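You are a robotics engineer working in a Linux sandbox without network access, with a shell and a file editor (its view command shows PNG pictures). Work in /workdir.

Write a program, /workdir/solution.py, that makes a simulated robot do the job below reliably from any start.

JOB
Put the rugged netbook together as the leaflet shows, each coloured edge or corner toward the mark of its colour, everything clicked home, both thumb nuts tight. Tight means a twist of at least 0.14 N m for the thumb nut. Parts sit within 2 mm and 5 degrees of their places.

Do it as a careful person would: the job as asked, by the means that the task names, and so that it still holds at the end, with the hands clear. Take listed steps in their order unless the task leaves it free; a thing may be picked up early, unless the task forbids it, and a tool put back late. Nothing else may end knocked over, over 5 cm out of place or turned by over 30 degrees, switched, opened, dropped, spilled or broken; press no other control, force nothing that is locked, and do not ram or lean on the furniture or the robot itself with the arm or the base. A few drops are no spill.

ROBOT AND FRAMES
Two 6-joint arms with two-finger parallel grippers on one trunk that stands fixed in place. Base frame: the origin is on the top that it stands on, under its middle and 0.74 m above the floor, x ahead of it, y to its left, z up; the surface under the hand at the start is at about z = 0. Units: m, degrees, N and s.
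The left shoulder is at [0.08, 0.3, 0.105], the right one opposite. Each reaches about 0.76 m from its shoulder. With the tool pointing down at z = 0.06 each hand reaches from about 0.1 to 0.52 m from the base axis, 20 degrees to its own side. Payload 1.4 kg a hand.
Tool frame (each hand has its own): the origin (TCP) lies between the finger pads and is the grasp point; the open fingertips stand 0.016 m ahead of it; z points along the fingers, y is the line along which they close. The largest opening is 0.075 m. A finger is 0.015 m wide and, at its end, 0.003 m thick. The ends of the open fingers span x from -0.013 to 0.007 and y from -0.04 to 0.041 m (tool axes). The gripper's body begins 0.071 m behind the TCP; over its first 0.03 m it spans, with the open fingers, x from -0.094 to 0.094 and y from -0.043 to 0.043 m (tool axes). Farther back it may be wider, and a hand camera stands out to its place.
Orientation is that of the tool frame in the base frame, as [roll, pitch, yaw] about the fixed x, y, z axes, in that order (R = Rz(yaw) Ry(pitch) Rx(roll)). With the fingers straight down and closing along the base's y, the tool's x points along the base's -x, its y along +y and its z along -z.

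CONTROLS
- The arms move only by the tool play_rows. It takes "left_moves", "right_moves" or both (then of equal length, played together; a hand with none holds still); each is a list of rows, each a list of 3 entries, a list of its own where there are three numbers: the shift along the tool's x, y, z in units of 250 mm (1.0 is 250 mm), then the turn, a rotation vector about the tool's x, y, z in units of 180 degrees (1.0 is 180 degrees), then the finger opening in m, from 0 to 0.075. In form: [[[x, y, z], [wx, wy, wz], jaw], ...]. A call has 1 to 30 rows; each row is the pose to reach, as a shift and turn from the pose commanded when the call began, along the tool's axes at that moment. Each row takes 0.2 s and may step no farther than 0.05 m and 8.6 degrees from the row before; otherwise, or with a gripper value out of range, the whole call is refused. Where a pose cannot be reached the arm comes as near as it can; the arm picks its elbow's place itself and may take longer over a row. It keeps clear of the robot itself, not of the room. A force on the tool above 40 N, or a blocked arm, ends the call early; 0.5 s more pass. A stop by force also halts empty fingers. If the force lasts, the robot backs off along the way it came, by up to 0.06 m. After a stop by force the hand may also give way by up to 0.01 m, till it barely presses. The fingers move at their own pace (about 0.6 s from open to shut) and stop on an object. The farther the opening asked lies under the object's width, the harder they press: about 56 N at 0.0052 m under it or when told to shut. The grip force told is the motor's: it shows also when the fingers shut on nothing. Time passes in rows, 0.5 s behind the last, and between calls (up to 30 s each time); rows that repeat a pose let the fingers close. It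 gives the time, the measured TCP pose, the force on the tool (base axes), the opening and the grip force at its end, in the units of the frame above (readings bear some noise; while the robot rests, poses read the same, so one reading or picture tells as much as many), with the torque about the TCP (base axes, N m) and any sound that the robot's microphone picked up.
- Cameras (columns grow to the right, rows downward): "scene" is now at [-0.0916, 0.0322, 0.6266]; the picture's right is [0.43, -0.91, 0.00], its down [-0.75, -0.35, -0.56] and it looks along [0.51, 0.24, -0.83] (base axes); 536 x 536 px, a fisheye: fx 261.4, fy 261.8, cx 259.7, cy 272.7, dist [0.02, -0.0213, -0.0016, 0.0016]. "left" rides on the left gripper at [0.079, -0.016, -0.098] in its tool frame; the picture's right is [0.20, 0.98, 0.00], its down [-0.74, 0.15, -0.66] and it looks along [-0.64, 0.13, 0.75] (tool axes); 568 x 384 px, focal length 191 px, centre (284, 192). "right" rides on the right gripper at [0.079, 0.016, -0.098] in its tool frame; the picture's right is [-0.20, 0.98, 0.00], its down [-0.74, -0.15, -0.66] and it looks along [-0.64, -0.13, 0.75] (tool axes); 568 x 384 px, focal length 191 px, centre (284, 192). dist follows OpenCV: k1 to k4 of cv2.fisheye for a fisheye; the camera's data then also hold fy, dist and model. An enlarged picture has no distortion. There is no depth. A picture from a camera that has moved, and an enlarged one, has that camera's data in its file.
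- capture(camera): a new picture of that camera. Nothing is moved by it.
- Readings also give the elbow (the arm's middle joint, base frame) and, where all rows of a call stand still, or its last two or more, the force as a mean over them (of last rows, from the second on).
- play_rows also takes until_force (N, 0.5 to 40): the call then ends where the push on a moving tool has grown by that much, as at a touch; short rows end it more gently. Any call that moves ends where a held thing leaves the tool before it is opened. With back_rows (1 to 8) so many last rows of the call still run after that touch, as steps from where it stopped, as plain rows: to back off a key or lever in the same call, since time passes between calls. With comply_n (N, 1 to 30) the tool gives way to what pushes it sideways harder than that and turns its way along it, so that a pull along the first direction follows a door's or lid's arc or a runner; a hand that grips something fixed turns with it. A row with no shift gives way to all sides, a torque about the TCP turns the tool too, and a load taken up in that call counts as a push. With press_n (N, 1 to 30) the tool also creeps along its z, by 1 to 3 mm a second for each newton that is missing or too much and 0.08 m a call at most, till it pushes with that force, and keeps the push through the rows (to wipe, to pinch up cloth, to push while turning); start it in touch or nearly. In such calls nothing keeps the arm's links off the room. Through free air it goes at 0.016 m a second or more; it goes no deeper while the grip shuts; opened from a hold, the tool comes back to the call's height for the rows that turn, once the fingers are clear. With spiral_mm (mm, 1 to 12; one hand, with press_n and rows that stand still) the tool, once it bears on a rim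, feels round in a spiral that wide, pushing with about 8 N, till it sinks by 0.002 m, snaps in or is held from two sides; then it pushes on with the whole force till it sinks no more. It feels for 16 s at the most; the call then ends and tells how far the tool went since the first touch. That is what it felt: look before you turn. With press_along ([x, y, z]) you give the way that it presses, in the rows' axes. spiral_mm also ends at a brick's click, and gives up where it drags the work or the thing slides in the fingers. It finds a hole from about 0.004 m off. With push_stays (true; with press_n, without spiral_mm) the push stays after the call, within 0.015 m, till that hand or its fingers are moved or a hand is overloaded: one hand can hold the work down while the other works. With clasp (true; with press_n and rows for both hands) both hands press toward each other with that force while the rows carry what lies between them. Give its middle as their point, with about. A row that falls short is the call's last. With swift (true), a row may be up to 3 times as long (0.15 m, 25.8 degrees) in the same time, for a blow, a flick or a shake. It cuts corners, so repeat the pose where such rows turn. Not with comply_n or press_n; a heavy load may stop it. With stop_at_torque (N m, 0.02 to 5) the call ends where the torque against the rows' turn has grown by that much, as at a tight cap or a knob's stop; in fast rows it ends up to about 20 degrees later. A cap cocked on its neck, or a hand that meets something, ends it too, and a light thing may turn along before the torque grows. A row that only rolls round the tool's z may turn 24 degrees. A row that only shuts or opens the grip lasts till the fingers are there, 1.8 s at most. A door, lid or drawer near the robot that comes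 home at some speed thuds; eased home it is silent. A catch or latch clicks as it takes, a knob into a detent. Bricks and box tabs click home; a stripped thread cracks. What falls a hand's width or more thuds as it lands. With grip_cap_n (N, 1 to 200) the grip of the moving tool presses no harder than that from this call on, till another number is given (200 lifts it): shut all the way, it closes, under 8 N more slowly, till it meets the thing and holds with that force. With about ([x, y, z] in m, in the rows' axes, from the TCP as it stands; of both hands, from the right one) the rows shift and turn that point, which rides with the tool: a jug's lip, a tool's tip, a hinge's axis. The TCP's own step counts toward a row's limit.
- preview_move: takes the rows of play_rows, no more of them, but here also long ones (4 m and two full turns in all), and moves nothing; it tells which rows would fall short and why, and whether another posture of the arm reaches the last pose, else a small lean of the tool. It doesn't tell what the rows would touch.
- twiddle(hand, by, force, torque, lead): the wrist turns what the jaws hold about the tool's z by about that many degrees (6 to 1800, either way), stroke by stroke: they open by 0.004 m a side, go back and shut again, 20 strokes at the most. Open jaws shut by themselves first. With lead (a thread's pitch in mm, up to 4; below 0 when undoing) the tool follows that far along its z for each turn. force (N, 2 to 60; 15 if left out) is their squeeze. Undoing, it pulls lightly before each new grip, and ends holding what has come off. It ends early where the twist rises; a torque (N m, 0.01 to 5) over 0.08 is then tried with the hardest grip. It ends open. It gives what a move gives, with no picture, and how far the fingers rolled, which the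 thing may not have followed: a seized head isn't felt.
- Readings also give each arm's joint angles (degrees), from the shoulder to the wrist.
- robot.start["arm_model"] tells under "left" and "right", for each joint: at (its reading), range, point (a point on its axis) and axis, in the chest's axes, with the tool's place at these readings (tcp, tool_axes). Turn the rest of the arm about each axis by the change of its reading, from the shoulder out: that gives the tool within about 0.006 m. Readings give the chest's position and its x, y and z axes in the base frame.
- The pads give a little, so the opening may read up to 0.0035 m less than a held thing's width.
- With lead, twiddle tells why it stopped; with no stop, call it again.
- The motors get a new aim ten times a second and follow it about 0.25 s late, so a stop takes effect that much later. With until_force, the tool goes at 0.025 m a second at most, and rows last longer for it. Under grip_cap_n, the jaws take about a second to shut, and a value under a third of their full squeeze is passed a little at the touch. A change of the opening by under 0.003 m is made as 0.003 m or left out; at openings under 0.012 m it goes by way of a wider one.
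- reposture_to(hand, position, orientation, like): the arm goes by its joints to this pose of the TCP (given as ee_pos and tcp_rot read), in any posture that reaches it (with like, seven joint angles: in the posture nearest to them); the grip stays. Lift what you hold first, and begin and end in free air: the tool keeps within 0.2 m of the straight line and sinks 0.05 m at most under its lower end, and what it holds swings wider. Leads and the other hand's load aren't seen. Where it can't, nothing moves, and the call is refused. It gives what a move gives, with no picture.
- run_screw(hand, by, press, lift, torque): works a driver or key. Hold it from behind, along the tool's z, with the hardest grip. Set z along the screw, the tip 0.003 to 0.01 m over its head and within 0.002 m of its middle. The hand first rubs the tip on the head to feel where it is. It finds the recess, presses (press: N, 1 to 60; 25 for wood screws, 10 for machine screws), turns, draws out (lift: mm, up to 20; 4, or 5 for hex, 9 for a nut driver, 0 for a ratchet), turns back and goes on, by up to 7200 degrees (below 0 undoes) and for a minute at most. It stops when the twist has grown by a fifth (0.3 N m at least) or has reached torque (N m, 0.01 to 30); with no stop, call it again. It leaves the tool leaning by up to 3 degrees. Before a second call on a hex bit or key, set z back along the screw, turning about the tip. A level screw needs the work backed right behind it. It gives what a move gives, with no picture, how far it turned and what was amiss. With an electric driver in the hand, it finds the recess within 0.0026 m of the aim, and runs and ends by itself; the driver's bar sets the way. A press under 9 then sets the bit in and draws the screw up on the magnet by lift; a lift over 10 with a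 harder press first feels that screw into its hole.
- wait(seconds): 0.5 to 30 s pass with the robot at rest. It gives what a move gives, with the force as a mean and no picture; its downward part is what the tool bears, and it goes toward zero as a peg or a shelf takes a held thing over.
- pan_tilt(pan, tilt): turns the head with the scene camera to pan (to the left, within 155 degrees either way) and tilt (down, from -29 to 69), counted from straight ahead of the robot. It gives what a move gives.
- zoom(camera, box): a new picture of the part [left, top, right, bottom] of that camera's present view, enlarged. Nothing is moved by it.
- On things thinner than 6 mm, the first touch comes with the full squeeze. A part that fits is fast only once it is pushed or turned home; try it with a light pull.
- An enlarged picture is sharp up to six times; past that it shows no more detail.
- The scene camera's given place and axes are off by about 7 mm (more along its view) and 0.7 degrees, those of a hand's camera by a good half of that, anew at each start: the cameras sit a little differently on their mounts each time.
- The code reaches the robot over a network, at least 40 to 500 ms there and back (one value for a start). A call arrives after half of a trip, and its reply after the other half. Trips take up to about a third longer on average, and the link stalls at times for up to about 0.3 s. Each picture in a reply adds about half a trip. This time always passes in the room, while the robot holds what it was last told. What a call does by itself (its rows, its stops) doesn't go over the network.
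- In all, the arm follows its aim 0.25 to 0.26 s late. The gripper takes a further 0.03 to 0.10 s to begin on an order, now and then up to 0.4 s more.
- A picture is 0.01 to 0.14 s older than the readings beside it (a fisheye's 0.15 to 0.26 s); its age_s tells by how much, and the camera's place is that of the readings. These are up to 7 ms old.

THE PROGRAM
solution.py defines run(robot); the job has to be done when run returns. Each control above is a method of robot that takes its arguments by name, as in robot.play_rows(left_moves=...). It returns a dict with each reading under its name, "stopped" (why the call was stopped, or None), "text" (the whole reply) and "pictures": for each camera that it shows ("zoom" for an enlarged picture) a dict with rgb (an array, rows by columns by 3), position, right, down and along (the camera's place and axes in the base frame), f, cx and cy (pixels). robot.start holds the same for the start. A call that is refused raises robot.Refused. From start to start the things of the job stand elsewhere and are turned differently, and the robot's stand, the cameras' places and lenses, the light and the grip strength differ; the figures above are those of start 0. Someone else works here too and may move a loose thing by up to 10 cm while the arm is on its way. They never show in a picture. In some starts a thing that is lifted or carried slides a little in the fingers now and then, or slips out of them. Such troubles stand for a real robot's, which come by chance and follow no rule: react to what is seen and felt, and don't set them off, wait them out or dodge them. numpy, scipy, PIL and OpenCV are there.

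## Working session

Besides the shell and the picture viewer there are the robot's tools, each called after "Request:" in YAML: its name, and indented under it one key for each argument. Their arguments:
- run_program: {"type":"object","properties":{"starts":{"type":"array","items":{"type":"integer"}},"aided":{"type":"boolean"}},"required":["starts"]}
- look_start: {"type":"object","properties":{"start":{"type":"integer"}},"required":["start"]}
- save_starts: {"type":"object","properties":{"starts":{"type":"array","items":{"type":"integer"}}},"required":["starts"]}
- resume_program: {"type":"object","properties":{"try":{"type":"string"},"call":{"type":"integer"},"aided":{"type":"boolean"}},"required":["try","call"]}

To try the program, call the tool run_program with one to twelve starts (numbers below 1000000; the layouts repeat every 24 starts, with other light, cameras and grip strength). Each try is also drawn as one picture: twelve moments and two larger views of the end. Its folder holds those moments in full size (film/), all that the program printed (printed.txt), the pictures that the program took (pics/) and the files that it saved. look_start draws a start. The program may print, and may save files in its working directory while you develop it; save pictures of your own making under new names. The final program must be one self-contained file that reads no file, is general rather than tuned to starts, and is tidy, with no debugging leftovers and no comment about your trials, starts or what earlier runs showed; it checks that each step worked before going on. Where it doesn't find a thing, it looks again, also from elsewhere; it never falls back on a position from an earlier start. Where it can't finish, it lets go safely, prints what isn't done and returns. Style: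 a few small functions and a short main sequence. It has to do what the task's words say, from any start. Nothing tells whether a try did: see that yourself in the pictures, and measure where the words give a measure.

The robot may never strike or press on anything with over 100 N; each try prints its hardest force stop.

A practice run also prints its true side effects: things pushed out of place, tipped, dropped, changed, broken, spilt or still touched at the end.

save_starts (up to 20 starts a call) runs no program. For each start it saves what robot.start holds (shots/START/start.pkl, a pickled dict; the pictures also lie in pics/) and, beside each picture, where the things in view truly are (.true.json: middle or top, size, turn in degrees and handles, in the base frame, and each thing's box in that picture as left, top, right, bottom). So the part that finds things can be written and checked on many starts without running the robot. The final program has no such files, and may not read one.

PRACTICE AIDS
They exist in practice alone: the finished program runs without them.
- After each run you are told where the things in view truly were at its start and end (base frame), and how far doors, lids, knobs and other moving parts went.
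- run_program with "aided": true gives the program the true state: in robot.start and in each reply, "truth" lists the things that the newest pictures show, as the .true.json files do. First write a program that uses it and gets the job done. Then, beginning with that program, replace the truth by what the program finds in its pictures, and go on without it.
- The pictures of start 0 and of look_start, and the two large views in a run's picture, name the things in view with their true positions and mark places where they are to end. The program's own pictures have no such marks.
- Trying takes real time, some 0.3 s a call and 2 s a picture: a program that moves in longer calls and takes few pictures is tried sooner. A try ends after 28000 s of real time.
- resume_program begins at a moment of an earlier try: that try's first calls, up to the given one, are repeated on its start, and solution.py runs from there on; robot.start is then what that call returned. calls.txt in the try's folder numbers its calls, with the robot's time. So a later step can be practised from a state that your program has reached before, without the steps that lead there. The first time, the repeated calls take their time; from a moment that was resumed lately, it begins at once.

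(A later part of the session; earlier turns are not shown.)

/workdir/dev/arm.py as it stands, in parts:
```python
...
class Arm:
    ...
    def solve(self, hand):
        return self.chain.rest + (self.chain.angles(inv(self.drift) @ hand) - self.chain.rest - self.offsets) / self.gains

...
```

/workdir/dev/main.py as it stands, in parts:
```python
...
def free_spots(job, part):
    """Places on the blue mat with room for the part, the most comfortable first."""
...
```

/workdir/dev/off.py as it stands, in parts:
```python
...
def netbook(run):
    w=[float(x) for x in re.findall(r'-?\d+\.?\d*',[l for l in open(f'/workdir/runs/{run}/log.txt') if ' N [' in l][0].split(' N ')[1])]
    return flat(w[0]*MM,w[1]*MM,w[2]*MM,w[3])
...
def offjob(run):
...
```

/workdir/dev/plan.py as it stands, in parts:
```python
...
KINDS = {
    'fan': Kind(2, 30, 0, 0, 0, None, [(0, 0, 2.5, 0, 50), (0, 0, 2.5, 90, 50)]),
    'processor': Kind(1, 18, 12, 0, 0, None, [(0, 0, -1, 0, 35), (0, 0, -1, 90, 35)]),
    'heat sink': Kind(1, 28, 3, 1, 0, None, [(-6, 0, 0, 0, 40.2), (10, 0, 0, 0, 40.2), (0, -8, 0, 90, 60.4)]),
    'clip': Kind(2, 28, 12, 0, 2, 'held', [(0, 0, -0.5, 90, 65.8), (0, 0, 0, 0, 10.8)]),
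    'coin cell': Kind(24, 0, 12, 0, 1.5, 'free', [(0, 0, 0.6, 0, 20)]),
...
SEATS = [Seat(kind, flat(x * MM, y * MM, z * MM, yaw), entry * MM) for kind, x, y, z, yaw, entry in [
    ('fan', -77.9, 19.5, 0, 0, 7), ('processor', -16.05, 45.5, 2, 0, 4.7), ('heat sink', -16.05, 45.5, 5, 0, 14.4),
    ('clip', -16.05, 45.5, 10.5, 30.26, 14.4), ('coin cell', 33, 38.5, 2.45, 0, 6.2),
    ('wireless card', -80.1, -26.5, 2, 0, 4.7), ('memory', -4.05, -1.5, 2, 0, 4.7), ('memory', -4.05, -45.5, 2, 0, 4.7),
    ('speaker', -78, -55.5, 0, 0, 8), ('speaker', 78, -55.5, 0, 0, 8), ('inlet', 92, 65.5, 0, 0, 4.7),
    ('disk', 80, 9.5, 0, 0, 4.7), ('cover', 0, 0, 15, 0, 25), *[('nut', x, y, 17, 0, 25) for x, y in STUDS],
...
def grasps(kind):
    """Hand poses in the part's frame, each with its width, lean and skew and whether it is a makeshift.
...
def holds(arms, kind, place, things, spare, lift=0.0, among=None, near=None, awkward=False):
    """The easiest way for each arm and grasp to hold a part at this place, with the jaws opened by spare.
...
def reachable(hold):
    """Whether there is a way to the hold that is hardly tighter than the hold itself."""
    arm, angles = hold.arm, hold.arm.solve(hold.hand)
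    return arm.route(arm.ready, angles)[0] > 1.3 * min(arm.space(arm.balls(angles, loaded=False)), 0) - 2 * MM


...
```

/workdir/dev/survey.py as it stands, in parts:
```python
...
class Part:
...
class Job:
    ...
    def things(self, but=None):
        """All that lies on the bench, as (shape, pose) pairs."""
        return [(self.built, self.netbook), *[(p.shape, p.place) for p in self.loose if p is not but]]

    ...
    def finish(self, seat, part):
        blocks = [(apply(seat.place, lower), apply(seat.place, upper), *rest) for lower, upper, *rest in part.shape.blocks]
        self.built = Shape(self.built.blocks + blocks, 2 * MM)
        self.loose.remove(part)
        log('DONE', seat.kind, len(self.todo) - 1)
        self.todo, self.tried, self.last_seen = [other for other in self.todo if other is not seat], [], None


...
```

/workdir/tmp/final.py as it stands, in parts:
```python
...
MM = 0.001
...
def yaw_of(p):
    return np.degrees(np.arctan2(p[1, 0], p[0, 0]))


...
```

```bash
cd /workdir; cat dev/vis.py
```

```text
from collections import namedtuple
from contextlib import suppress
from functools import lru_cache
from itertools import accumulate, product

import cv2
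import numpy as np
from scipy.spatial.transform import Rotation

MM = 0.001
UP = np.array([0.0, 0.0, 1.0])


# ---------------------------------------------------------------- poses (4 x 4 matrices)

def turn(vector):
    return cv2.Rodrigues(np.asarray(vector, float))[0]


def turn_of(matrix):
    return Rotation.from_matrix(matrix[:3, :3]).as_rotvec()


def pose(place=(0, 0, 0), rotation=np.eye(3)):
    result = np.eye(4)
    result[:3, :3], result[:3, 3] = rotation, place
    return result


def flat(x=0.0, y=0.0, z=0.0, yaw=0.0):
    return pose((x, y, z), turn(UP * np.radians(yaw)))


def inv(p):
    return pose(-p[:3, :3].T @ p[:3, 3], p[:3, :3].T)


def apply(p, points):
    return np.asarray(points) @ p[:3, :3].T + p[:3, 3]


def nudge(p, step):
    """The pose moved by a shift and a turn along its own axes."""
    return p @ pose(step[:3], turn(step[3:]))


def between(a, b):
    """The step that nudges pose a to pose b."""
    d = inv(a) @ b
    return np.r_[d[:3, 3], turn_of(d)]


def yaw_of(p):
    return np.degrees(np.arctan2(p[1, 0], p[0, 0]))


def unit(v):
    return v / (np.linalg.norm(v, axis=-1, keepdims=True) + 1e-12)


def spread(mm, degrees):
    """Standard deviations of a pose along and about its own axes."""
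    return np.r_[np.broadcast_to(mm, 3) * MM, np.radians(np.broadcast_to(degrees, 3))]


# ---------------------------------------------------------------- shapes made of convex blocks (given in mm)

def block(lower, upper, low, high, colour, traced=True):
    """A convex block between two level polygons. The edges of traced blocks are looked for in pictures."""
    rings = [np.c_[np.array(ring, float), np.full(len(ring), z)] * MM for ring, z in ((lower, low), (upper, high))]
    return *rings, np.array(colour, float), traced


def prism(corners, low, high, colour, traced=True):
    return block(corners, corners, low, high, colour, traced)


def oblong(x0, x1, y0, y1):
    return np.array([[x0, y0], [x1, y0], [x1, y1], [x0, y1]])


def slab(x0, x1, y0, y1, low, high, colour, traced=True):
    return prism(oblong(x0, x1, y0, y1), low, high, colour, traced)


def box(x, y, width, depth, low, high, colour, traced=True):
    return slab(x - width / 2, x + width / 2, y - depth / 2, y + depth / 2, low, high, colour, traced)


def disc(x, y, width, low, high, colour, traced=True, depth=None):
    angles = np.arange(20) * np.pi / 10
    radii = np.array([width, depth or width]) / 2 * 1.008
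    return prism(np.c_[np.cos(angles), np.sin(angles)] * radii + [x, y], low, high, colour, traced)


class Shape:
    """Convex blocks, kept as bounding planes and as points along their edges."""

    def __init__(self, blocks, spacing=1.5 * MM):
        self.blocks = blocks
        planes, colours, edges, self.first = [], [], [], []
        for lower, upper, colour, traced in blocks:
            low, high = lower[0, 2], upper[0, 2]
            along_lower, along_upper = np.roll(lower, -1, 0) - lower, np.roll(upper, -1, 0) - upper
            out = unit(np.cross(along_lower, upper - lower))
            self.first.append(len(planes))
            planes += [[0, 0, 1, high], [0, 0, -1, -low], *np.c_[out, (out * lower).sum(1)]]
            colours += [colour] + [0.6 * colour] * (len(lower) + 1)
            for i in range(len(lower) if traced else 0):
                lines = [(upper[i], along_upper[i], UP, out[i], 0)]
                if high - low > 0.6 * MM:
                    lines += [(lower[i], along_lower[i], -UP, out[i], 0),
                              (lower[i], upper[i] - lower[i], out[i - 1], out[i], len(lower) > 8)]
                for origin, run, one, other, smooth in lines:
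                    count = max(1, int(np.linalg.norm(run) / spacing))
                    points = origin + np.arange(1, count + 1)[:, None] / (count + 1) * run
                    edges.append(np.c_[points, np.tile([*unit(run), *one, *other, smooth], (count, 1))])
        self.planes, self.colours = np.array(planes, np.float32), np.array(colours)
        self.owner = np.searchsorted(self.first, np.arange(len(planes)), 'right') - 1
        self.edges = np.concatenate([np.zeros((0, 13)), *edges])
        self.corners = np.concatenate([ring for b in blocks for ring in b[:2]])

    def cast(self, eye, rays):
        """How far each ray runs to the shape, and the colour that it meets."""
        facing = rays.astype(np.float32) @ self.planes[:, :3].T
        facing[facing == 0] = 1e-9
        reach = (self.planes[:, 3] - self.planes[:, :3] @ eye.astype(np.float32)) / facing
        entries = np.where(facing < 0, reach, -np.inf)
        enter = np.maximum.reduceat(entries, self.first, axis=1)
        leave = np.minimum.reduceat(np.where(facing > 0, reach, np.inf), self.first, axis=1)
        enter[(enter > leave) | (enter < 0)] = np.inf
        nearest = enter.argmin(1)
        face = np.where(self.owner == nearest[:, None], entries, -np.inf).argmax(1)
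        return enter.min(1), self.colours[face]

    def gaps(self, points):
        """About how far each point lies from the shape; below zero inside it."""
        beyond = points.astype(np.float32) @ self.planes[:, :3].T - self.planes[:, 3]
        return np.maximum.reduceat(beyond, self.first, axis=1).min(1)


# ---------------------------------------------------------------- fitting a shape to pictures

class View:
    """One picture without distortion. Points are given in the camera's frame."""

    def __init__(self, picture):
        self.f, self.centre = picture['f'], np.array([picture['cx'], picture['cy']]) - 0.5
        self.rgb = cv2.GaussianBlur(picture['rgb'].astype(np.float32), (0, 0), 0.6)
        self.size = np.array(self.rgb.shape[1::-1])
        axes = np.array([picture['right'], picture['down'], picture['along']]).T
        self.told = pose(picture['position'], Rotation.from_matrix(axes).as_matrix())

    def pixels(self, points):
        return self.f * points[..., :2] / np.maximum(points[..., 2:], 1e-3) + self.centre

    def rays(self, pixels):
        return np.c_[(pixels - self.centre) / self.f, np.ones(len(pixels))]

    def holds(self, pixels, margin=2):
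        return ((pixels > margin) & (pixels < self.size - 1 - margin)).all(-1)

    def colours(self, pixels):
        grid = pixels.reshape(len(pixels), -1, 2).astype(np.float32)
        found = cv2.remap(self.rgb, grid, None, cv2.INTER_LINEAR, borderMode=cv2.BORDER_REPLICATE)
        return found.reshape(*pixels.shape[:-1], 3)


def trace(scene, rays, backdrop):
    """Depth and colour along camera rays; scene lists (shape, pose in the camera's frame)."""
    depth, colour = np.full(len(rays), np.inf), np.tile(np.array(backdrop, float), (len(rays), 1))
    for shape, place in scene:
        reach, met = shape.cast(inv(place)[:3, 3], rays @ place[:3, :3])
        nearer = reach < depth
        depth[nearer], colour[nearer] = reach[nearer], met[nearer]
    return depth, colour


def expected_edges(view, shape, place, others, most=700):
    """The edge points that the view should show: their indices, normals and changes of colour."""
    edges = shape.edges
    sight = inv(place)[:3, 3] - edges[:, :3]
    one, other = (sight * edges[:, 6:9]).sum(1) > 0, (sight * edges[:, 9:12]).sum(1) > 0
    points = apply(place, edges[:, :3])
    pixels = view.pixels(points)
    index = np.flatnonzero(np.where(edges[:, 12] > 0, one != other, one | other) & view.holds(pixels, 4))
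    index = np.random.default_rng(0).permutation(index)[:3 * most]
    points, pixels = points[index], pixels[index]
    ahead = view.pixels(points + 1e-4 * edges[index, 3:6] @ place[:3, :3].T)
    normals = unit(ahead - pixels)[:, ::-1] * [1, -1]
    rays = view.rays(np.r_[pixels, pixels + 1.2 * normals, pixels - 1.2 * normals])
    depth, colour = trace([(shape, place), *others], rays, (np.nan,) * 3)
    depth, colour = depth.reshape(3, -1), colour.reshape(3, -1, 3)
    change = colour[1] - colour[2]
    known = ~np.isnan(change[:, 0])
    shown = (depth[0] > points[:, 2] - 0.4 * MM) & (depth[1:].min(0) > points[:, 2] - 6 * MM)
    keep = np.flatnonzero(shown & (~known | (np.linalg.norm(change, axis=1) > 14)))[:most]
    return index[keep], normals[keep], change[keep]


def edge_strength(view, pixels, normals, change, reach):
    """How well the picture shows each expected edge, at half-pixel steps along its normal."""
    steps = np.arange(-2 * reach - 2, 2 * reach + 3) / 2
    line = pixels[:, None] + steps[:, None] * normals[:, None]
    side = (normals[:, ::-1] * [1.2, -1.2])[:, None]
    profile = view.colours(line - side) + view.colours(line) + view.colours(line + side)
    slope = (profile[:, 4:] - profile[:, :-4]) / 3
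    size = np.linalg.norm(slope, axis=2)
    agree = np.maximum((slope * unit(np.nan_to_num(change))[:, None]).sum(2), 0)
    return steps[2:-2], np.where(np.isnan(change[:, :1]), size, agree ** 2 / (size + 1e-6))


def edge_candidates(view, pixels, normals, change, reach, count=3):
    """Offsets along the normals of the clearest edges, and a weight for each."""
    steps, strength = edge_strength(view, pixels, normals, change, reach)
    before, here, after = strength[:, :-2], strength[:, 1:-1], strength[:, 2:]
    peaks = np.where((here >= before) & (here > after) & (here > 4), here, 0)
    offsets = steps[1:-1] + 0.25 * (before - after) / np.minimum(before - 2 * here + after, -1e-6)
    best = np.argsort(-peaks, 1)[:, :count]
    peaks, offsets = np.take_along_axis(peaks, best, 1), np.take_along_axis(offsets, best, 1)
    weights = peaks / (peaks + 15) * peaks / (peaks[:, :1] + 1e-6)
    return np.where(peaks > 0, offsets, 0), weights


def edge_slopes(view, place, points, normals):
    """How each edge point moves along its normal, in pixels, when the pose is nudged."""
    seen = apply(place, points)
    slope = np.c_[normals, -(normals * seen[:, :2]).sum(1) / seen[:, 2]] * view.f / seen[:, 2:]
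    slope = slope @ place[:3, :3]
    return np.c_[slope, np.cross(points, slope)]


def fit(view, shape, guess, doubt, others, reaches, start=None):
    """Fits the shape's pose in the camera's frame to its edges in the view.

    doubt gives the standard deviations of the guess, reaches how far to look in each round (mm).
    Returns the pose, the share of the expected edges that were found and the pose's covariance.
    """
    place, prior = guess if start is None else start, np.diag(doubt ** -2.0)
    share, information = 0.0, prior
    for reach in reaches:
        index, normals, change = expected_edges(view, shape, place, others)
        if len(index) < 12:
            return place, 0.0, np.diag(doubt ** 2)
        points = shape.edges[index, :3]
        seen, slopes = apply(place, points), edge_slopes(view, place, points, normals)
        span = max(2, int(round(reach * MM * view.f / np.median(seen[:, 2]))))
        offsets, weights = edge_candidates(view, view.pixels(seen), normals, change, span)
        step, back = np.zeros(6), between(place, guess)
        for scale in np.maximum(np.geomspace(0.6, 0.15, 8) * span, 0.8):
            misses = offsets - (slopes @ step)[:, None]
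            belief = weights / (1 + (misses / scale) ** 2) ** 2
            pick = belief.argmax(1)[:, None]
            weight = np.take_along_axis(belief, pick, 1)[:, 0] / (4 * scale ** 2)
            information = prior + (slopes.T * weight) @ slopes
            target = np.take_along_axis(offsets, pick, 1)[:, 0]
            step = np.linalg.solve(information, prior @ back + slopes.T @ (weight * target))
        place = nudge(place, step)
        share = np.mean(((np.abs(misses) < 1.3) & (weights > 0.1)).any(1))
    return place, share, np.linalg.inv(information)


def best_fit(view, shape, guess, doubt, others, reaches, tries, enough=0.85):
    """Fits from the guess and then, till enough edges are found, from other poses within the doubt."""
    steps, fits = np.random.default_rng(0).uniform(-1.5, 1.5, (tries, 6)) * doubt, []
    for step in [np.zeros(6), *steps]:
        found = fit(view, shape, guess, doubt, others, reaches, nudge(guess, step))
        fits.append((found[1] - 0.02 * np.linalg.norm(between(guess, found[0]) / doubt), found))
        if found[1] > enough:
            break
    return max(fits, key=lambda pair: pair[0])[1]


# ---------------------------------------------------------------- searching for a shape on the bench

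BLUE, PINK, UNKNOWN = (68, 95, 122), (160, 115, 121), (np.nan,) * 3


def tones(rgb):
    """Two measures of hue and one of brightness, all zero for the blue bench mat."""
    red, green, blue = np.moveaxis(np.log((np.asarray(rgb, np.float32) + 8) / (np.array(BLUE, np.float32) + 8)), -1, 0)
    return np.stack([red - green, blue - green, 0.1 * (red + 2 * green + blue)], -1)


def near_hue(found, colour, width):
    return np.linalg.norm((found - tones(colour))[..., :2], axis=-1) < width


def balanced(rgb, valid):
    """The tones without the camera's colour cast, going by the blue mat or else by the pink one."""
    found = tones(rgb)
    blue, pink = valid & near_hue(found, BLUE, 0.16), valid & near_hue(found, PINK, 0.13)
    if blue.sum() > 0.3 * pink.sum():
        return found - np.median(found[blue], 0)
    return found - np.median(found[pink], 0) + tones(PINK) if pink.any() else found


def plane_grid(place, half, step, height):
    """A grid of points at the given height over a pose; rows run along its y, columns along its x."""
    count = np.ceil(np.broadcast_to(half, 2) / step).astype(int)
    x, y = np.meshgrid(np.arange(-count[0], count[0] + 1) * step, np.arange(-count[1], count[1] + 1) * step)
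    return apply(place, np.stack([x, y, np.full(x.shape, height)], -1))


def rectify(view, grid, others):
    """At the grid's points: how the view differs from what lies beneath them, the tones of that, and which are seen."""
    pixels, sparse, size = view.pixels(grid), grid[1::3, 1::3], grid.shape[1::-1]
    depth, colour = trace(others, sparse.reshape(-1, 3), BLUE)
    clear = ((depth > 1 - 0.008 / sparse[..., 2].ravel()) & ~np.isnan(colour[:, 0])).reshape(sparse.shape[:2]).astype(np.uint8)
    valid = view.holds(pixels) & (grid[..., 2] > 0.01) & (cv2.resize(clear, size) > 0)
    beneath = cv2.resize(np.nan_to_num(tones(colour)).reshape(sparse.shape), size) * valid[..., None]
    found = balanced(view.colours(pixels), valid)
    found *= 1 - np.exp(-(np.linalg.norm((found - tones(PINK))[..., :2], axis=-1, keepdims=True) / 0.14) ** 4)
    return found * valid[..., None] - beneath, beneath, valid


def likeness(found, beneath, valid, shape, place, grid, margin):
    """For each shift over the rectified picture: how much it looks like the shape does from the camera."""
    def slide(picture, pattern):
        return cv2.matchTemplate(picture.astype(np.float32), pattern, cv2.TM_CCORR)

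    depth, colour = trace([(shape, place)], grid.reshape(-1, 3), BLUE)
    body = np.isfinite(depth).reshape(grid.shape[:2]).astype(np.float32)
    mask = cv2.dilate(body, cv2.getStructuringElement(cv2.MORPH_ELLIPSE, (2 * margin + 1,) * 2))
    wanted, body = (cv2.GaussianBlur(image, (0, 0), 0.7) for image in (tones(colour).reshape(grid.shape), body))
    power = (wanted ** 2).sum(2)
    seen, agreement = slide(valid, power), slide(found, wanted)
    scale = slide((found ** 2).sum(2), mask) + seen + 0.4 * (power.sum() - seen)
    if beneath.any():
        agreement -= slide((found * beneath).sum(2), body)
        scale += slide((beneath ** 2).sum(2), body ** 2) - 2 * slide(beneath, wanted * body[..., None])
    return 2 * agreement / (scale + 0.02 * power.sum())


def edge_maps(rgb):
    """For each of twelve directions: how clearly the picture shows an edge that runs that way."""
    maps = []
    for angle in np.radians(range(0, 180, 15)):
        y, x = np.mgrid[-6:7, -6:7]
        along, across = x * np.cos(angle) + y * np.sin(angle), y * np.cos(angle) - x * np.sin(angle)
        kernel = across * np.exp(-along ** 2 / 18 - across ** 2 / 1.5)
        maps.append(np.linalg.norm(cv2.filter2D(rgb, -1, kernel / np.abs(kernel).sum()), axis=2))
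    maps = np.maximum(maps - 0.6 * np.roll(maps, 6, 0), 0)
    return np.array([cv2.dilate(strength / (strength + 4), np.ones((3, 3))) for strength in maps.astype(np.float32)])


def outlined(maps, shape, place, yaw, step, shifts):
    """For each shift over the rectified picture: how clearly the upper edges of the turned shape show."""
    edges = shape.edges[shape.edges[:, 8] > 0.9]
    edges, eye, top = edges[::len(edges) // 120 + 1], inv(place)[:3, 3], shape.corners[:, 2].max()
    points = apply(flat(yaw=yaw), edges[:, :3])
    cells = (eye + (points - eye) * (top - eye[2]) / (points[:, 2:] - eye[2])) / step + maps.shape[1] // 2 - shifts
    ways = np.round((np.degrees(np.arctan2(edges[:, 4], edges[:, 3])) + yaw) / 15).astype(int) % 12
    size = 2 * shifts + 1
    return sum(maps[way, y:y + size, x:x + size] for way, (x, y, _) in zip(ways, cells.round().astype(int))) / len(ways)


def search(view, shape, guess, radius, yaws, others, by_edges=False):
    """The likeliest of the shape's poses that lie level with the guess and within radius of it: (likeness, pose)."""
    extent = np.linalg.norm(shape.corners[:, :2], axis=1).max()
    step, top = max(extent / 36, 0.5 * MM, radius / 100, guess[2, 3] / view.f), shape.corners[:, 2].max()
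    margin, shifts = int(round(3 * MM / step)) + 1, int(radius / step)
    grid = plane_grid(guess, extent + top + margin * step, step, top)
    wide = plane_grid(guess, (len(grid) // 2 + shifts - 0.1) * step, step, top)
    rectified = rectify(view, wide, others)
    scores = np.array([likeness(*rectified, shape, guess @ flat(yaw=yaw), grid, margin) for yaw in yaws])
    if by_edges:
        maps = edge_maps(view.colours(view.pixels(wide))) * rectified[2]
        scores = np.clip(scores, 0, 0.7) * [outlined(maps, shape, guess, yaw, step, shifts) for yaw in yaws]
    k, row, column = np.unravel_index(scores.argmax(), scores.shape)
    return scores.max(), guess @ flat((column - shifts) * step, (row - shifts) * step, 0, yaws[k])
```

View /workdir/tmp/m0.png

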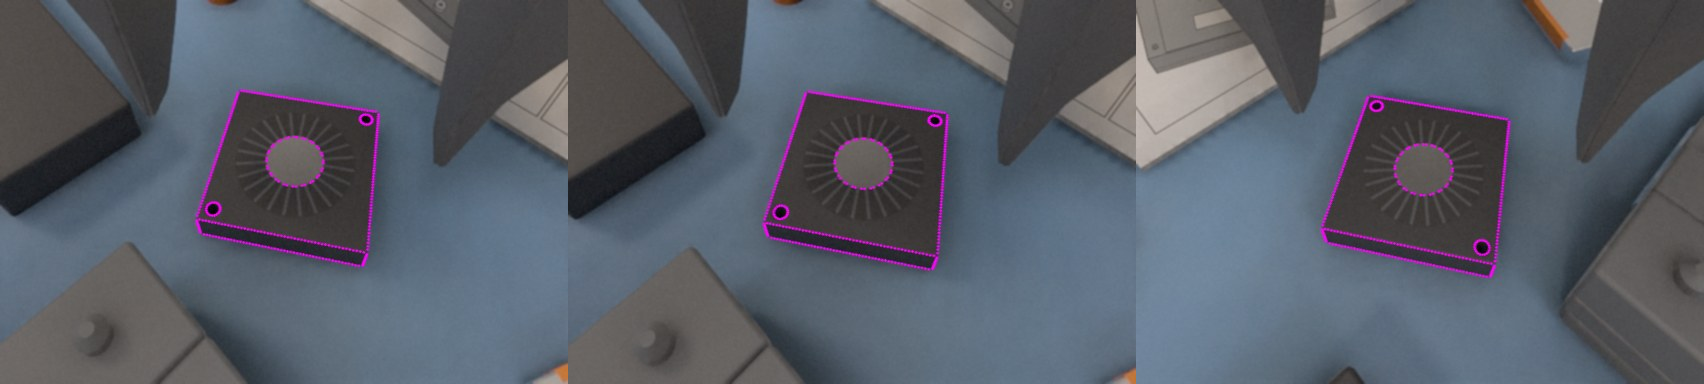

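```bash
cd /workdir; cat dev/sm.sh dev/dt.sh dev/off.py dev/t_choose.py dev/ed.py dev/devlog.py dev/exp10.py dev/build.py
```

```text
#!/bin/bash
# summary of a run's log: usage sm.sh run [from_t] [to_t]
awk -v a=${2:-0} -v b=${3:-99999} '{split($1,p,"/"); if (p[1]+0>=a && p[1]+0<=b) print}' /workdir/runs/$1/log.txt | grep -E " (${P:-=====|DONE|MISHAP|SEATED|RUMMAGED|FINGERS|N|END|NUT|laid}) ?" | grep -v " move " | cut -c1-${W:-150}
#!/bin/bash
# details of a run's log: dt.sh run from to [pattern to drop]
awk -v a=$2 -v b=$3 '{split($1,p,"/"); if (p[1]+0>=a && p[1]+0<=b) print}' /workdir/runs/$1/log.txt | grep -v " pic \| move \| route \|^TRUTH${4:+\\|$4}" | cut -c1-${W:-140}
from main import *
from tools import draw
import json,glob,re,pickle,os,sys
from PIL import Image
np.set_printoptions(precision=2,suppress=True,linewidth=200)
def pic(path):
    d=json.load(open(path[:-4]+'.json')); d['rgb']=np.array(Image.open(path).convert('RGB')); return d
_c={}
def rawpath(run,ov):
    if run not in _c: _c[run]={f:cv2.resize(cv2.imread(f)[::-1,::-1],(71,48),interpolation=cv2.INTER_AREA).mean(2).ravel() for f in glob.glob(f'/workdir/runs/{run}/pics/*.png')}
    o=cv2.resize(cv2.imread(glob.glob(f'/workdir/runs/{run}/ov/{ov:03d}_*.jpg')[0]),(71,48),interpolation=cv2.INTER_AREA).astype(float).mean(2).ravel()
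    return max(_c[run],key=lambda f:np.corrcoef(_c[run][f]**.6,o)[0,1])
def netbook(run):
    w=[float(x) for x in re.findall(r'-?\d+\.?\d*',[l for l in open(f'/workdir/runs/{run}/log.txt') if ' N [' in l][0].split(' N ')[1])]
    return flat(w[0]*MM,w[1]*MM,w[2]*MM,w[3])
def view_net(run,ov):
    v=View(pic(rawpath(run,ov))); v.blind=[]; N=netbook(run)
    best=max((fit(v,NETBOOK,inv(v.told)@N,spread(15,4),[],(10,8,6,4,2,1,1),inv(v.told)@N@flat(x,y,z)) for x,y,z in product((-.012,0,.012),(-.012,0,.012),(-.006,.006))),key=lambda f:f[1])
    return v,fit(v,NETBOOK,best[0],spread(15,4),[],(1,1,.6,.6))[0],best[1]
import truth,devlog,time
def offjob(run):
    st=int(run.split('start')[-1]); job=Job(truth.Fake(st%24)); job.netbook=netbook(run); V=[]
    for rgb,f,c,told,place in pickle.load(open(f'/workdir/runs/{run}/views.pkl','rb')):
        v=View.__new__(View); v.rgb,v.f,v.centre,v.told,v.place,v.blind=rgb.astype(np.float32),f,c,told,place,[]; v.size=np.array(rgb.shape[1::-1]); V.append(v)
    find_furniture(job,V); job.loose=[]
    for l in open(f'/workdir/runs/{run}/log.txt'):
        if ' PREPARED' in l or ' direct ' in l: break
        m=re.search(r' found ([a-z ]+) [\d.]+ \[(.*)\] (.*)',l)
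        if m: job.loose.append(Part(m[1],flat(*np.array(m[2].split(),float)*MM,float(m[3]))))
    return job,V
from off import *
import sys
for run in sys.argv[1:]:
    job,V=offjob(run); t=time.time(); line=[]
    for seat in SEATS:
        try:
            a,b,part=choose(job,seat); end=b.hand@inv(b.grasp)
            direct=HULL.gaps(apply(inv(job.netbook),end[None,:3,3])*[1,1,0])[0]<0
            line.append(f'{seat.kind[:4]}:{a.arm.side[0]}{"" if direct else "*"}{a.strain:.0f}+{b.strain:.0f}')
        except Mishap as e:
            line.append(seat.kind+':NONE'); part=next((p for p in job.loose if p.kind==seat.kind),None)
            if part is None: part=Part(seat.kind,np.eye(4)); job.loose.append(part)
        job.finish(seat,part)
    print(run,' '.join(line),'%.0fs'%(time.time()-t))
def sub(path, old, new):
    path='/workdir/dev/'+path; s=open(path).read()
    assert s.count(old)==1,(path,old[:70],s.count(old))
    open(path,'w').write(s.replace(old,new))
def span(path, first, nxt, new):
    path='/workdir/dev/'+path; s=open(path).read(); a=s.index(first); b=s.index(nxt,a+1) if nxt else len(s)
    open(path,'w').write(s[:a]+new+s[b:])
import numpy as np, os, cv2, time
T0=time.time()
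np.set_printoptions(precision=2,suppress=True,linewidth=250)
S=dict(f=None,t=0.,n=0,on=False)
def log(tag,*a):
    if not S['on']: return
    if S['f'] is None: S['f']=open('log.txt','w')
    if tag=='views':
        import pickle; pickle.dump([(v.rgb.astype(np.uint8),v.f,v.centre,v.told,v.place) for v in a[0]],open('views.pkl','wb')); return
    if tag=='truth':
        S['truth']=a[0].get('truth'); return
    if tag=='TRUE':
        T=S.get('truth')
        if not T: return
        import truth as tr
        from vis import between
        T=T['things'] if isinstance(T,dict) else T
        if not S.get('shown'): S['shown']=1; print('TRUTH',T,file=S['f'],flush=True)
        kind,place=a; c=[t for t in T if tr.NAMES.get(t['name'])==kind]
        if c:
            t=min(c,key=lambda t:np.linalg.norm(np.array(t['centre'])-place[:3,3]))
            print('%.0f'%S['t'],'TRUE',kind,(np.array(t['centre'])*1e3).round(1),t['yaw'],'tilt',t['tilt'],t['foot_top_z'],'mine',(place[:3,3]*1e3).round(1),file=S['f'],flush=True)
        return
    if tag=='reply':
        r=a[0]; S['t']=r.get('t',S['t'])
        open('texts.txt','a').write(r.get('text','')+'\n\n')
        odd={k:v for k,v in r.items() if not k.startswith(('left_','right_','chest','head')) and k not in('t','text','pictures','truth','arm_model','stops so far') and 'joints allow' not in k and v}
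        if odd: print('%.1f'%S['t'],'REPLY',odd,file=S['f'],flush=True)
        return
    print('%.0f/%.0f'%(S['t'],time.time()-T0),tag,*[('%.2f'%x if isinstance(x,(float,np.floating)) else x) for x in a],file=S['f'],flush=True)
def show(tag,view,scene):
    if not S['on']: return
    from tools import draw
    S['n']+=1; os.makedirs('ov',exist_ok=True)
    cv2.imwrite('ov/%03d_%s.jpg'%(S['n'],tag.replace(' ','_')),draw(view,scene,s=1,others=getattr(view,'blind',()),rot=hasattr(view,'blind') and bool(view.blind)),[cv2.IMWRITE_JPEG_QUALITY,88])
    import pickle, shapes
    names={id(v):k for k,v in shapes.SHAPES.items()}
    pickle.dump(dict(n=S['n'],t=S['t'],tag=tag,f=view.f,centre=view.centre,told=view.told,place=view.place,truth=S.get('truth'),scene=[(names.get(id(s),len(s.blocks)),p) for s,p in scene],blind=[(s.corners[:,1].max(),p) for s,p in view.blind]),open('meta.pkl','ab'))
    log('pic',S['n'],tag)
U=[1e3,1e3,1e3,57.3,57.3,57.3]
import sys; sys.path.insert(0,'/workdir/dev')
import main,work
from main import *
import devlog,os
PLAN={14:[1,2,10,16],2:[0,1,5,17],9:[12,13,14],16:[15,8,9,18]}
def run(robot):
    devlog.S['on']=True
    st=int(os.getcwd().split('start')[-1]); job=Job(robot)
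    if not persist(job,1,prepare): return
    for k in PLAN[st]:
        if not persist(job,3,fill,SEATS[k]):
            log('GAVEUP',SEATS[k].kind); persist(job,1,let_go); job.loose=[p for p in job.loose if not p.seated]
    persist(job,1,let_go); log('END')
"""Joins the development modules into one file: build.py final|logged OUT."""
import re,sys,ast
mode,out=sys.argv[1:3]
HEAD='''"""Puts the rugged netbook together.

Every thing on the bench is modelled from convex blocks and located by fitting its edges to the pictures. The arms are
calibrated against the netbook. Then each part is taken, measured between the fingers, set into its seat, made fast
and checked, in the leaflet's order; a step that goes wrong is cleared up and begun anew.
"""
'''
text=''
for name in 'vis shapes arm plan survey work main'.split():
    s=open(f'/workdir/dev/{name}.py').read()
    if name=='vis': s=s.replace('from scipy.spatial','from scipy.optimize import least_squares\nfrom scipy.spatial')
    else: s=re.sub(r'^from .* import .*\n','',s,flags=re.M)
    text+=s.strip('\n')+'\n\n\n'
if mode=='final':
    text=''.join(l for l in text.splitlines(True) if not re.match(r'\s*(log|show)\(',l) and not l.rstrip().endswith('#D'))
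    assert not re.search(r'\b(show\(|(?<!np\.)log\(|U\b)',text)
else:
    text+='''import sys; sys.path.insert(0,'/workdir/dev')
import devlog,shapes
from devlog import log,show,U
devlog.S['on']=True; shapes.SHAPES=SHAPES
'''
text=HEAD+text.rstrip('\n')+'\n'
tree=ast.parse(text); open(out,'w').write(text)
print(len(text.splitlines()),'lines; longest',max(map(len,text.splitlines())))
for f in ast.walk(tree):
    if isinstance(f,ast.FunctionDef):
        st={n.id for n in ast.walk(f) if isinstance(n,ast.Name) and isinstance(n.ctx,ast.Store)}|{a.arg for a in f.args.args}
        ld={n.id for n in ast.walk(f) if isinstance(n,ast.Name) and isinstance(n.ctx,ast.Load)}
        if mode=='final' and st-ld-{'_','self'}: print('unused in',f.name,st-ld-{'_','self'})
        if mode=='final' and len(re.findall(r'\b'+f.name+r'\b',text))<2 and f.name not in('run',): print('never called',f.name)
```

```bash
cd /workdir/dev; grep -E " found | furniture " ../runs/026_start5/log.txt | cut -c1-120; ./dt.sh 026_start5 130 260 " register \| cand " | head -50; cat truth.py | head -40
```

```text
21/68 furniture 756.00 750.00 -470.00 [552.   167.48] [ 293.17 -193.09] 15.95
135/166 furniture 740.00 730.00 -462.00 [544.   160.76] [ 285.56 -190.3 ] 15.78
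135/205 found coin cell 1.45 [ 221.2  -253.46   12.  ] 0.01
135/205 found fan 1.44 [467.92 301.92   0.  ] 124.79
135/205 found disk 1.44 [475.86 175.03   0.  ] -23.76
135/205 found clip 1.43 [ 252.38 -301.65   12.  ] 17.33
135/205 found nut 1.43 [504.29  95.88  -0.  ] 0.01
135/205 found nut 1.42 [464.84  49.42  -0.  ] -0.01
135/205 found cover 1.42 [251.5  457.35   0.02] 91.68
135/205 found battery 1.41 [419.08 454.82  -0.  ] -91.42
135/205 found foot 1.41 [464.12 597.11  -0.  ] -0.17
135/205 found foot 1.40 [636.44 442.63   0.  ] 0.16
135/205 found foot 1.40 [477.99 513.54  -0.  ] -0.19
135/205 found foot 1.40 [512.39 392.95  -0.  ] 0.12
135/205 found speaker 1.39 [ 657.7  -218.22   -0.  ] 37.37
135/205 found speaker 1.38 [475.91 -30.15  -0.  ] 0.00
135/205 found inlet 1.34 [ 478.88 -145.52    0.  ] 0.00
135/205 found processor 1.33 [ 187.88 -128.57   12.  ] 17.54
135/205 found wireless card 1.33 [ 208.38 -195.33   12.  ] -72.55
135/205 found memory 1.31 [ 257.49 -127.72   12.  ] -72.90
135/205 found memory 1.29 [ 288.38 -227.93   12.  ] -72.88
135/229 found heat sink 1.41 [ 311.12 -108.4     3.  ] -168.16
924/1397 MISHAP no way is found to bring the coin cell to its seat
135/164 sight 0.93
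135/166 N [283.77 154.15  23.5 ] -88.76 [-1.86  0.87  0.    0.    0.    1.21]
135/166 head [-3.09 -2.72 13.08 -0.78  0.11 -1.5 ]
135/166 furniture 740.00 730.00 -462.00 [544.   160.76] [ 285.56 -190.3 ] 15.78
135/205 found coin cell 1.45 [ 221.2  -253.46   12.  ] 0.01
135/205 found fan 1.44 [467.92 301.92   0.  ] 124.79
135/205 found disk 1.44 [475.86 175.03   0.  ] -23.76
135/205 found clip 1.43 [ 252.38 -301.65   12.  ] 17.33
135/205 found nut 1.43 [504.29  95.88  -0.  ] 0.01
135/205 found nut 1.42 [464.84  49.42  -0.  ] -0.01
135/205 found cover 1.42 [251.5  457.35   0.02] 91.68
135/205 found battery 1.41 [419.08 454.82  -0.  ] -91.42
135/205 found foot 1.41 [464.12 597.11  -0.  ] -0.17
135/205 found foot 1.40 [636.44 442.63   0.  ] 0.16
135/205 found foot 1.40 [477.99 513.54  -0.  ] -0.19
135/205 found foot 1.40 [512.39 392.95  -0.  ] 0.12
135/205 found speaker 1.39 [ 657.7  -218.22   -0.  ] 37.37
135/205 found speaker 1.38 [475.91 -30.15  -0.  ] 0.00
135/205 found inlet 1.34 [ 478.88 -145.52    0.  ] 0.00
135/205 found processor 1.33 [ 187.88 -128.57   12.  ] 17.54
135/205 found wireless card 1.33 [ 208.38 -195.33   12.  ] -72.55
135/205 found memory 1.31 [ 257.49 -127.72   12.  ] -72.90
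135/205 found memory 1.29 [ 288.38 -227.93   12.  ] -72.88
135/229 found heat sink 1.41 [ 311.12 -108.4     3.  ] -168.16
135/229 PREPARED []
135/230 direct fan 40 62 3.81
135/230 ===== fan left 50.00 strain 1.67 2.14 lean 0.00
186/266 search fan 0.03 0.96
186/266 locate fan 0.99 [ 0.43  1.4  -1.14 -0.06 -0.29 -0.4 ] [469.31 302.37  -1.14]
186 TRUE fan [475. 298.   6.] -56.0 tilt 0 [0.0, 0.011] mine [469.3 302.4  -1.1]
189/268 align 0 [ 6.5   0.78 -0.    0.1  -3.06 -0.12] above 19.55
190/269 align 1 [ 0.92  0.2  -0.   -0.04 -0.15 -0.1 ] above 11.44
192/271 align 2 [ 0.78 -0.09 -0.   -0.06 -0.13 -0.1 ] above 12.82
195/274 trim -6.55 -6.87
196/275 gripped [ 0.09 -0.53  7.17 -0.44 -0.75  0.11] 48.70 50.00 51.00
196/275 MISHAP the fingers didn't close on the fan as they should
208/292 sight 0.96
208/292 netbook [-0.12  0.17  0.    0.    0.   -0.01]
208/293 direct fan 40 62 3.83
208/293 ===== fan left 50.00 strain 1.70 2.14 lean 0.00
222/303 search fan 0.03 0.96
222/303 locate fan 0.99 [-0.68  0.23  0.19  0.03  0.11  0.06] [469.5  301.68  -0.94]
222 TRUE fan [475. 297.   6.] -56.0 tilt 0 [0.0, 0.011] mine [469.5 301.7  -0.9]
225/305 align 0 [ 6.52 -0.21 -0.    0.18 -3.17  0.04] above 18.29
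226/306 align 1 [ 0.97 -0.69 -0.    0.01 -0.35 -0.04] above 12.26
228/307 align 2 [-0.29 -0.58 -0.    0.02  0.16 -0.03] above 13.97
232/311 trim -7.12 -6.92
233/313 gripped [ 1.11  0.09  7.12 -0.65 -0.98  0.04] 48.70 50.00 50.80
233/313 MISHAP the fingers didn't close on the fan as they should
245/328 sight 0.96
import sys; sys.path.insert(0,'/workdir/dev')
from shapes import *
import json,glob,pickle
NAMES={'processor':'processor','blower fan':'fan','copper heat sink':'heat sink','slim disk':'disk','charging inlet':'inlet','speaker':'speaker','service cover':'cover','spring clip':'clip','blue memory board':'memory','wireless card':'wireless card','coin cell':'coin cell','netbook battery':'battery','rubber foot':'foot','thumb nut':'nut'}
def convert(t):
    k=NAMES[t['name']]; c=t['centre']; z=max(t['foot_top_z'][0],0)
    P=flat(c[0],c[1],z,t['yaw'])
    if k=='clip': P=P@flat(yaw=30.26)
    if k=='heat sink': P=flat(c[0],c[1],max(c[2]-.003,0.),t['yaw'])@flat(.0363,.015)
    return k,P
def parts(st):
    T={}
    for f in glob.glob(f'/workdir/shots/{st%24}/pics/*.true.json'):
        for t in json.load(open(f))['things']: T[(t['name'],tuple(t['centre']))]=t
    return [convert(t) for t in T.values()]
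class Fake:
    def __init__(s,st): s.start=pickle.load(open(f'/workdir/shots/{st}/start.pkl','rb'))
```

```bash
cd /workdir/dev; cat > t_spk.py <<'E'
from off import *
import sys
job,V=offjob(sys.argv[1]); K=int(sys.argv[2])
for seat in SEATS[:K]:
    part=next((p for p in job.loose if p.kind==seat.kind),None)
    if part is None: part=Part(seat.kind,np.eye(4)); job.loose.append(part)
    job.finish(seat,part)
seat=SEATS[K]
print('netbook',job.netbook[:3,3],yaw_of(job.netbook),'seat',(job.netbook@seat.place)[:3,3])
ends=holds(job.arms,seat.kind,job.netbook@seat.place,job.things(),3*MM,lift=(KINDS[seat.kind].proud+2.3)*MM)
for k,h in ends.items(): print(k,'%.1f'%h.strain,grasps(seat.kind)[k[1]][1:],np.degrees(h.arm.solve(h.hand)).round(),reachable(h))
for part in job.loose:
    if part.kind==seat.kind:
        print(part.place[:3,3],yaw_of(part.place))
        starts=holds(job.arms,seat.kind,part.place,job.things(part),8*MM)
        print(len(starts),sorted(starts)[:60])
        sp=free_spots(job,part); print(len(sp))
        for s in sp[:48:4]:
            m=holds(job.arms,part.kind,s,job.things(part),8*MM,among={*starts,*ends})
            print(s[:2,3],yaw_of(s).round(),len(m),len(set(m)&set(starts)),len(set(m)&set(ends)))
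E
python3 t_spk.py 026_start7 8; P="=====|DONE|MISHAP|direct" ./sm.sh 026_start7 | tail -32
```

```text
netbook [0.24 0.2  0.02] -89.91 seat [0.18 0.28 0.02]
('left', 70) 7.1 (0.0158, 25, np.float64(0.0), False) [ -47.   -8.  126. -100.   17.  -40.] True
('left', 75) 8.0 (0.0158, 30, np.float64(0.0), False) [-50.  -2. 125. -99.  19. -36.] True
('left', 165) 7.1 (0.0158, 25, np.float64(0.0), False) [ -47.   -8.  126. -100.   17.  -40.] True
('left', 170) 8.0 (0.0158, 30, np.float64(0.0), False) [-50.  -2. 125. -99.  19. -36.] True
('left', 203) 6.3 (0.056, 20, np.float64(0.0), False) [ -5.   1. 116. -97.  -2.   5.] True
('left', 204) 5.8 (0.056, 25, np.float64(0.0), False) [ -5.   6. 113. -95.  -2.   4.] True
('left', 205) 6.9 (0.056, 30, np.float64(0.0), False) [ -5.  12. 111. -92.  -2.   4.] True
('left', 206) 8.3 (0.056, 35, np.float64(0.0), False) [ -4.  17. 108. -90.  -3.   4.] True
('left', 222) 6.3 (0.056, 20, np.float64(0.0), False) [ -5.   1. 116. -97.  -2.   5.] True
('left', 223) 5.8 (0.056, 25, np.float64(0.0), False) [ -5.   6. 113. -95.  -2.   4.] True
('left', 224) 6.9 (0.056, 30, np.float64(0.0), False) [ -5.  12. 111. -92.  -2.   4.] True
('left', 225) 8.3 (0.056, 35, np.float64(0.0), False) [ -4.  17. 108. -90.  -3.   4.] True
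[ 0.41 -0.01 -0.  ] 80.22
76 [('left', 5), ('left', 10), ('left', 15), ('left', 20), ('left', 25), ('left', 30), ('left', 35), ('left', 40), ('left', 45), ('left', 55), ('left', 60), ('left', 65), ('left', 100), ('left', 105), ('left', 110), ('left', 115), ('left', 120), ('left', 125), ('left', 130), ('left', 135), ('left', 140), ('left', 150), ('left', 155), ('left', 160), ('left', 191), ('left', 192), ('left', 193), ('left', 194), ('left', 195), ('left', 196), ('left', 197), ('left', 198), ('left', 210), ('left', 211), ('left', 212), ('left', 213), ('left', 214), ('left', 215), ('left', 216), ('left', 217), ('right', 5), ('right', 10), ('right', 15), ('right', 20), ('right', 25), ('right', 30), ('right', 35), ('right', 40), ('right', 45), ('right', 100), ('right', 105), ('right', 110), ('right', 115), ('right', 120), ('right', 125), ('right', 130), ('right', 135), ('right', 140), ('right', 191), ('right', 192)]
252
[0.12 0.09] 90.0 42 42 0
[ 0.36 -0.27] 90.0 32 32 0
[ 0.36 -0.3 ] 90.0 32 32 0
[ 0.33 -0.27] 90.0 30 30 0
[ 0.36 -0.33] 90.0 32 32 0
[ 0.33 -0.3 ] 45.0 32 32 0
[ 0.39 -0.27] 45.0 36 36 0
[ 0.3  -0.27] 45.0 28 28 0
[ 0.36 -0.36] 45.0 10 10 0
[ 0.33 -0.33] 45.0 20 20 0
[ 0.39 -0.3 ] 45.0 36 36 0
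[ 0.42 -0.15] 45.0 42 42 0
[ 0.5  -0.08 -0.  ] 132.18
50 [('left', 5), ('left', 10), ('left', 15), ('left', 100), ('left', 105), ('left', 110), ('right', 5), ('right', 10), ('right', 15), ('right', 20), ('right', 25), ('right', 30), ('right', 35), ('right', 40), ('right', 45), ('right', 50), ('right', 55), ('right', 60), ('right', 65), ('right', 70), ('right', 75), ('right', 80), ('right', 100), ('right', 105), ('right', 110), ('right', 115), ('right', 120), ('right', 125), ('right', 130), ('right', 135), ('right', 140), ('right', 145), ('right', 150), ('right', 155), ('right', 160), ('right', 165), ('right', 170), ('right', 175), ('right', 191), ('right', 192), ('right', 193), ('right', 194), ('right', 195), ('right', 196), ('right', 210), ('right', 211), ('right', 212), ('right', 213), ('right', 214), ('right', 215)]
252
[0.12 0.09] 90.0 28 28 0
[ 0.36 -0.27] 90.0 40 40 0
[ 0.36 -0.3 ] 90.0 40 40 0
[ 0.33 -0.27] 90.0 38 38 0
[ 0.36 -0.33] 90.0 40 40 0
[ 0.33 -0.3 ] 45.0 40 40 0
[ 0.39 -0.27] 45.0 40 40 0
[ 0.3  -0.27] 45.0 34 34 0
[ 0.36 -0.36] 45.0 20 20 0
[ 0.33 -0.33] 45.0 28 28 0
[ 0.39 -0.3 ] 45.0 40 40 0
[ 0.42 -0.15] 45.0 34 34 0
1023/1587 direct speaker 252 12 None
1023/1601 MISHAP no way is found to bring the speaker to its seat
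1074/1669 direct speaker 72 12 None
1074/1677 direct speaker 40 12 None
1074/1687 direct speaker 252 12 None
1074/1702 direct speaker 178 12 None
1074/1725 MISHAP no way is found to bring the speaker to its seat
1124/1789 direct speaker 40 12 None
1124/1802 direct speaker 76 12 None
1124/1815 direct speaker 182 12 None
1124/1847 direct speaker 256 12 None
1124/1868 MISHAP no way is found to bring the speaker to its seat
1175/1934 direct speaker 76 12 None
1175/1941 direct speaker 36 12 None
1175/1951 direct speaker 256 12 None
1175/1966 direct speaker 174 12 None
1175/1981 MISHAP no way is found to bring the speaker to its seat
1224/2047 direct speaker 36 12 None
1224/2059 direct speaker 76 12 None
1224/2066 direct speaker 174 12 None
1224/2081 direct speaker 256 12 None
1224/2098 MISHAP no way is found to bring the speaker to its seat
1274/2160 direct speaker 76 12 None
1274/2168 direct speaker 44 12 None
1274/2180 direct speaker 256 12 None
1274/2200 direct speaker 178 12 None
1274/2216 MISHAP no way is found to bring the speaker to its seat
1324/2275 direct speaker 44 12 None
1324/2285 direct speaker 74 12 None
1324/2294 direct speaker 178 12 None
1324/2313 direct speaker 254 12 None
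1324/2328 MISHAP no way is found to bring the speaker to its seat
```

```bash
cd /workdir; grep -nE "^(9[0-9]|1[0-4][0-9])[ .:]" runs/026_start5/calls.txt | cut -c1-100 | sed -n 1,60p | awk 'NR%1==0' | head -60; head -3 runs/026_start5/calls.txt | cut -c1-200
```

```text
90:90 253.0 s reposture_to
91:91 258.2 s play_rows
92:92 258.4 s zoom
93:93 261.1 s play_rows
94:94 262.6 s play_rows
95:95 264.1 s play_rows
96:96 266.2 s play_rows
97:97 267.4 s play_rows
98:98 269.7 s play_rows
99:99 274.3 s play_rows
100:100 274.5 s capture
101:101 277.7 s play_rows
102:102 279.1 s play_rows
103:103 280.6 s play_rows
104:104 280.8 s zoom
105:105 283.2 s play_rows
106:106 284.7 s play_rows
107:107 286.6 s play_rows
108:108 287.8 s play_rows
109:109 289.3 s play_rows
110:110 289.5 s zoom
111:111 291.6 s play_rows
112:112 293.9 s play_rows
113:113 294.5 s zoom
114:114 304.2 s play_rows
115:115 306.9 s play_rows
116:116 307.0 s zoom
117:117 309.9 s play_rows
118:118 310.1 s zoom
119:119 312.1 s play_rows
120:120 313.6 s play_rows
121:121 315.1 s play_rows
122:122 316.9 s play_rows
123:123 318.4 s play_rows
124:124 319.9 s play_rows
125:125 321.4 s play_rows
126:126 322.6 s play_rows
127:127 324.9 s play_rows
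128:128 332.0 s play_rows
129:129 334.9 s play_rows
130:130 335.0 s capture
131:131 338.0 s play_rows
132:132 339.4 s play_rows
133:133 340.9 s play_rows
134:134 341.1 s zoom
135:135 343.2 s play_rows
136:136 345.1 s play_rows
137:137 346.3 s play_rows
138:138 347.6 s play_rows
139:139 348.9 s play_rows
140:140 350.2 s play_rows
141:141 351.4 s play_rows
142:142 352.7 s play_rows
143:143 352.9 s zoom
144:144 354.8 s play_rows
145:145 356.9 s play_rows
146:146 357.7 s zoom
147:147 368.8 s play_rows
148:148 369.0 s zoom
149:149 371.2 s play_rows
1 0.1 s zoom
2 3.4 s zoom
3 12.2 s play_rows
```

```bash
cd /workdir; sed -n 66,76p runs/026_start5/calls.txt; cp solution.py backup/solution_logged_026.py; cat > solution.py <<'E'
import numpy as np
def run(robot):
    robot.pan_tilt(pan=30., tilt=42.)
    robot.wait(seconds=0.5)
    robot.zoom(camera='scene', box=[200,200,330,330])
    robot.capture(camera='left')
E
```

```text
66 196.4 s play_rows
67 197.7 s play_rows
68 200.0 s play_rows
69 204.8 s play_rows
70 208.1 s play_rows
71 209.8 s pan_tilt
72 210.9 s wait
73 211.1 s zoom
74 217.0 s reposture_to
75 221.9 s play_rows
76 222.1 s zoom
```

Request:
resume_program:
  try: "026_start5"
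  call: 66

```text
start 5: the program ran to its end; ended at 200 s after 4 calls; force stops 0; side effects: fl fan is still touched; picture: runs/027_start5/film.png
truly, at the start (base frame, m): processor middle [0.187, -0.136, 0.014], turned 16.0 degrees; blower fan middle [0.475, 0.298, 0.006], turned -56.0 degrees; copper heat sink middle [0.347, -0.089, 0.007], turned -170.0 degrees; slim disk middle [0.479, 0.17, 0.005], turned -25.0 degrees; charging inlet middle [0.482, -0.152, 0.006], turned -1.0 degrees; speaker middle [0.482, -0.037, 0.006], turned 179.0 degrees; speaker middle [0.66, -0.229, 0.006], turned -144.0 degrees; service cover middle [0.257, 0.456, 0.006], turned 90.0 degrees; spring clip middle [0.253, -0.309, 0.014], turned -14.0 degrees; blue memory board middle [0.257, -0.136, 0.014], turned -74.0 degrees; blue memory board middle [0.286, -0.237, 0.014], turned -74.0 degrees; wireless card middle [0.207, -0.203, 0.014], turned -74.0 degrees; coin cell middle [0.223, -0.261, 0.014], turned -74.0 degrees; thumb nut middle [0.506, 0.091, 0.005], turned 54.0 degrees; thumb nut middle [0.473, 0.043, 0.005], turned 156.0 degrees; netbook battery middle [0.43, 0.451, 0.01], turned -93.0 degrees
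truly, at the end (base frame, m): processor middle [0.187, -0.136, 0.014], turned 16.0 degrees; blower fan middle [0.475, 0.297, 0.006], turned -56.0 degrees; copper heat sink middle [0.347, -0.089, 0.007], turned -170.0 degrees; slim disk middle [0.479, 0.17, 0.005], turned -25.0 degrees; charging inlet middle [0.482, -0.152, 0.006], turned -1.0 degrees; speaker middle [0.482, -0.037, 0.006], turned 179.0 degrees; speaker middle [0.66, -0.229, 0.006], turned -144.0 degrees; service cover middle [0.257, 0.456, 0.006], turned 90.0 degrees; spring clip middle [0.253, -0.309, 0.014], turned -14.0 degrees; blue memory board middle [0.257, -0.136, 0.014], turned -74.0 degrees; blue memory board middle [0.286, -0.237, 0.014], turned -74.0 degrees; wireless card middle [0.207, -0.203, 0.014], turned -74.0 degrees; coin cell middle [0.223, -0.261, 0.014], turned -74.0 degrees; netbook battery middle [0.43, 0.451, 0.01], turned -93.0 degrees; rubber foot middle [0.522, 0.388, 0.007], turned 90.0 degrees; rubber foot middle [0.647, 0.436, 0.007], turned 87.0 degrees
```

```bash
cd /workdir; cp backup/solution_logged_026.py solution.py; ls runs/027_start5 runs/027_start5/pics runs/027_start5/film
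```

```text
runs/027_start5:
calls.txt
film
film.png
pics
printed.txt
solution.py

runs/027_start5/film:
00_0s.png
01_18s.png
02_30s.png
03_41s.png
04_52s.png
05_65s.png
06_84s.png
07_100s.png
08_118s.png
09_135s.png
10_181s.png
11_200s.png

runs/027_start5/pics:
091_zoom.json
091_zoom.png
092_left.json
092_left.png
```

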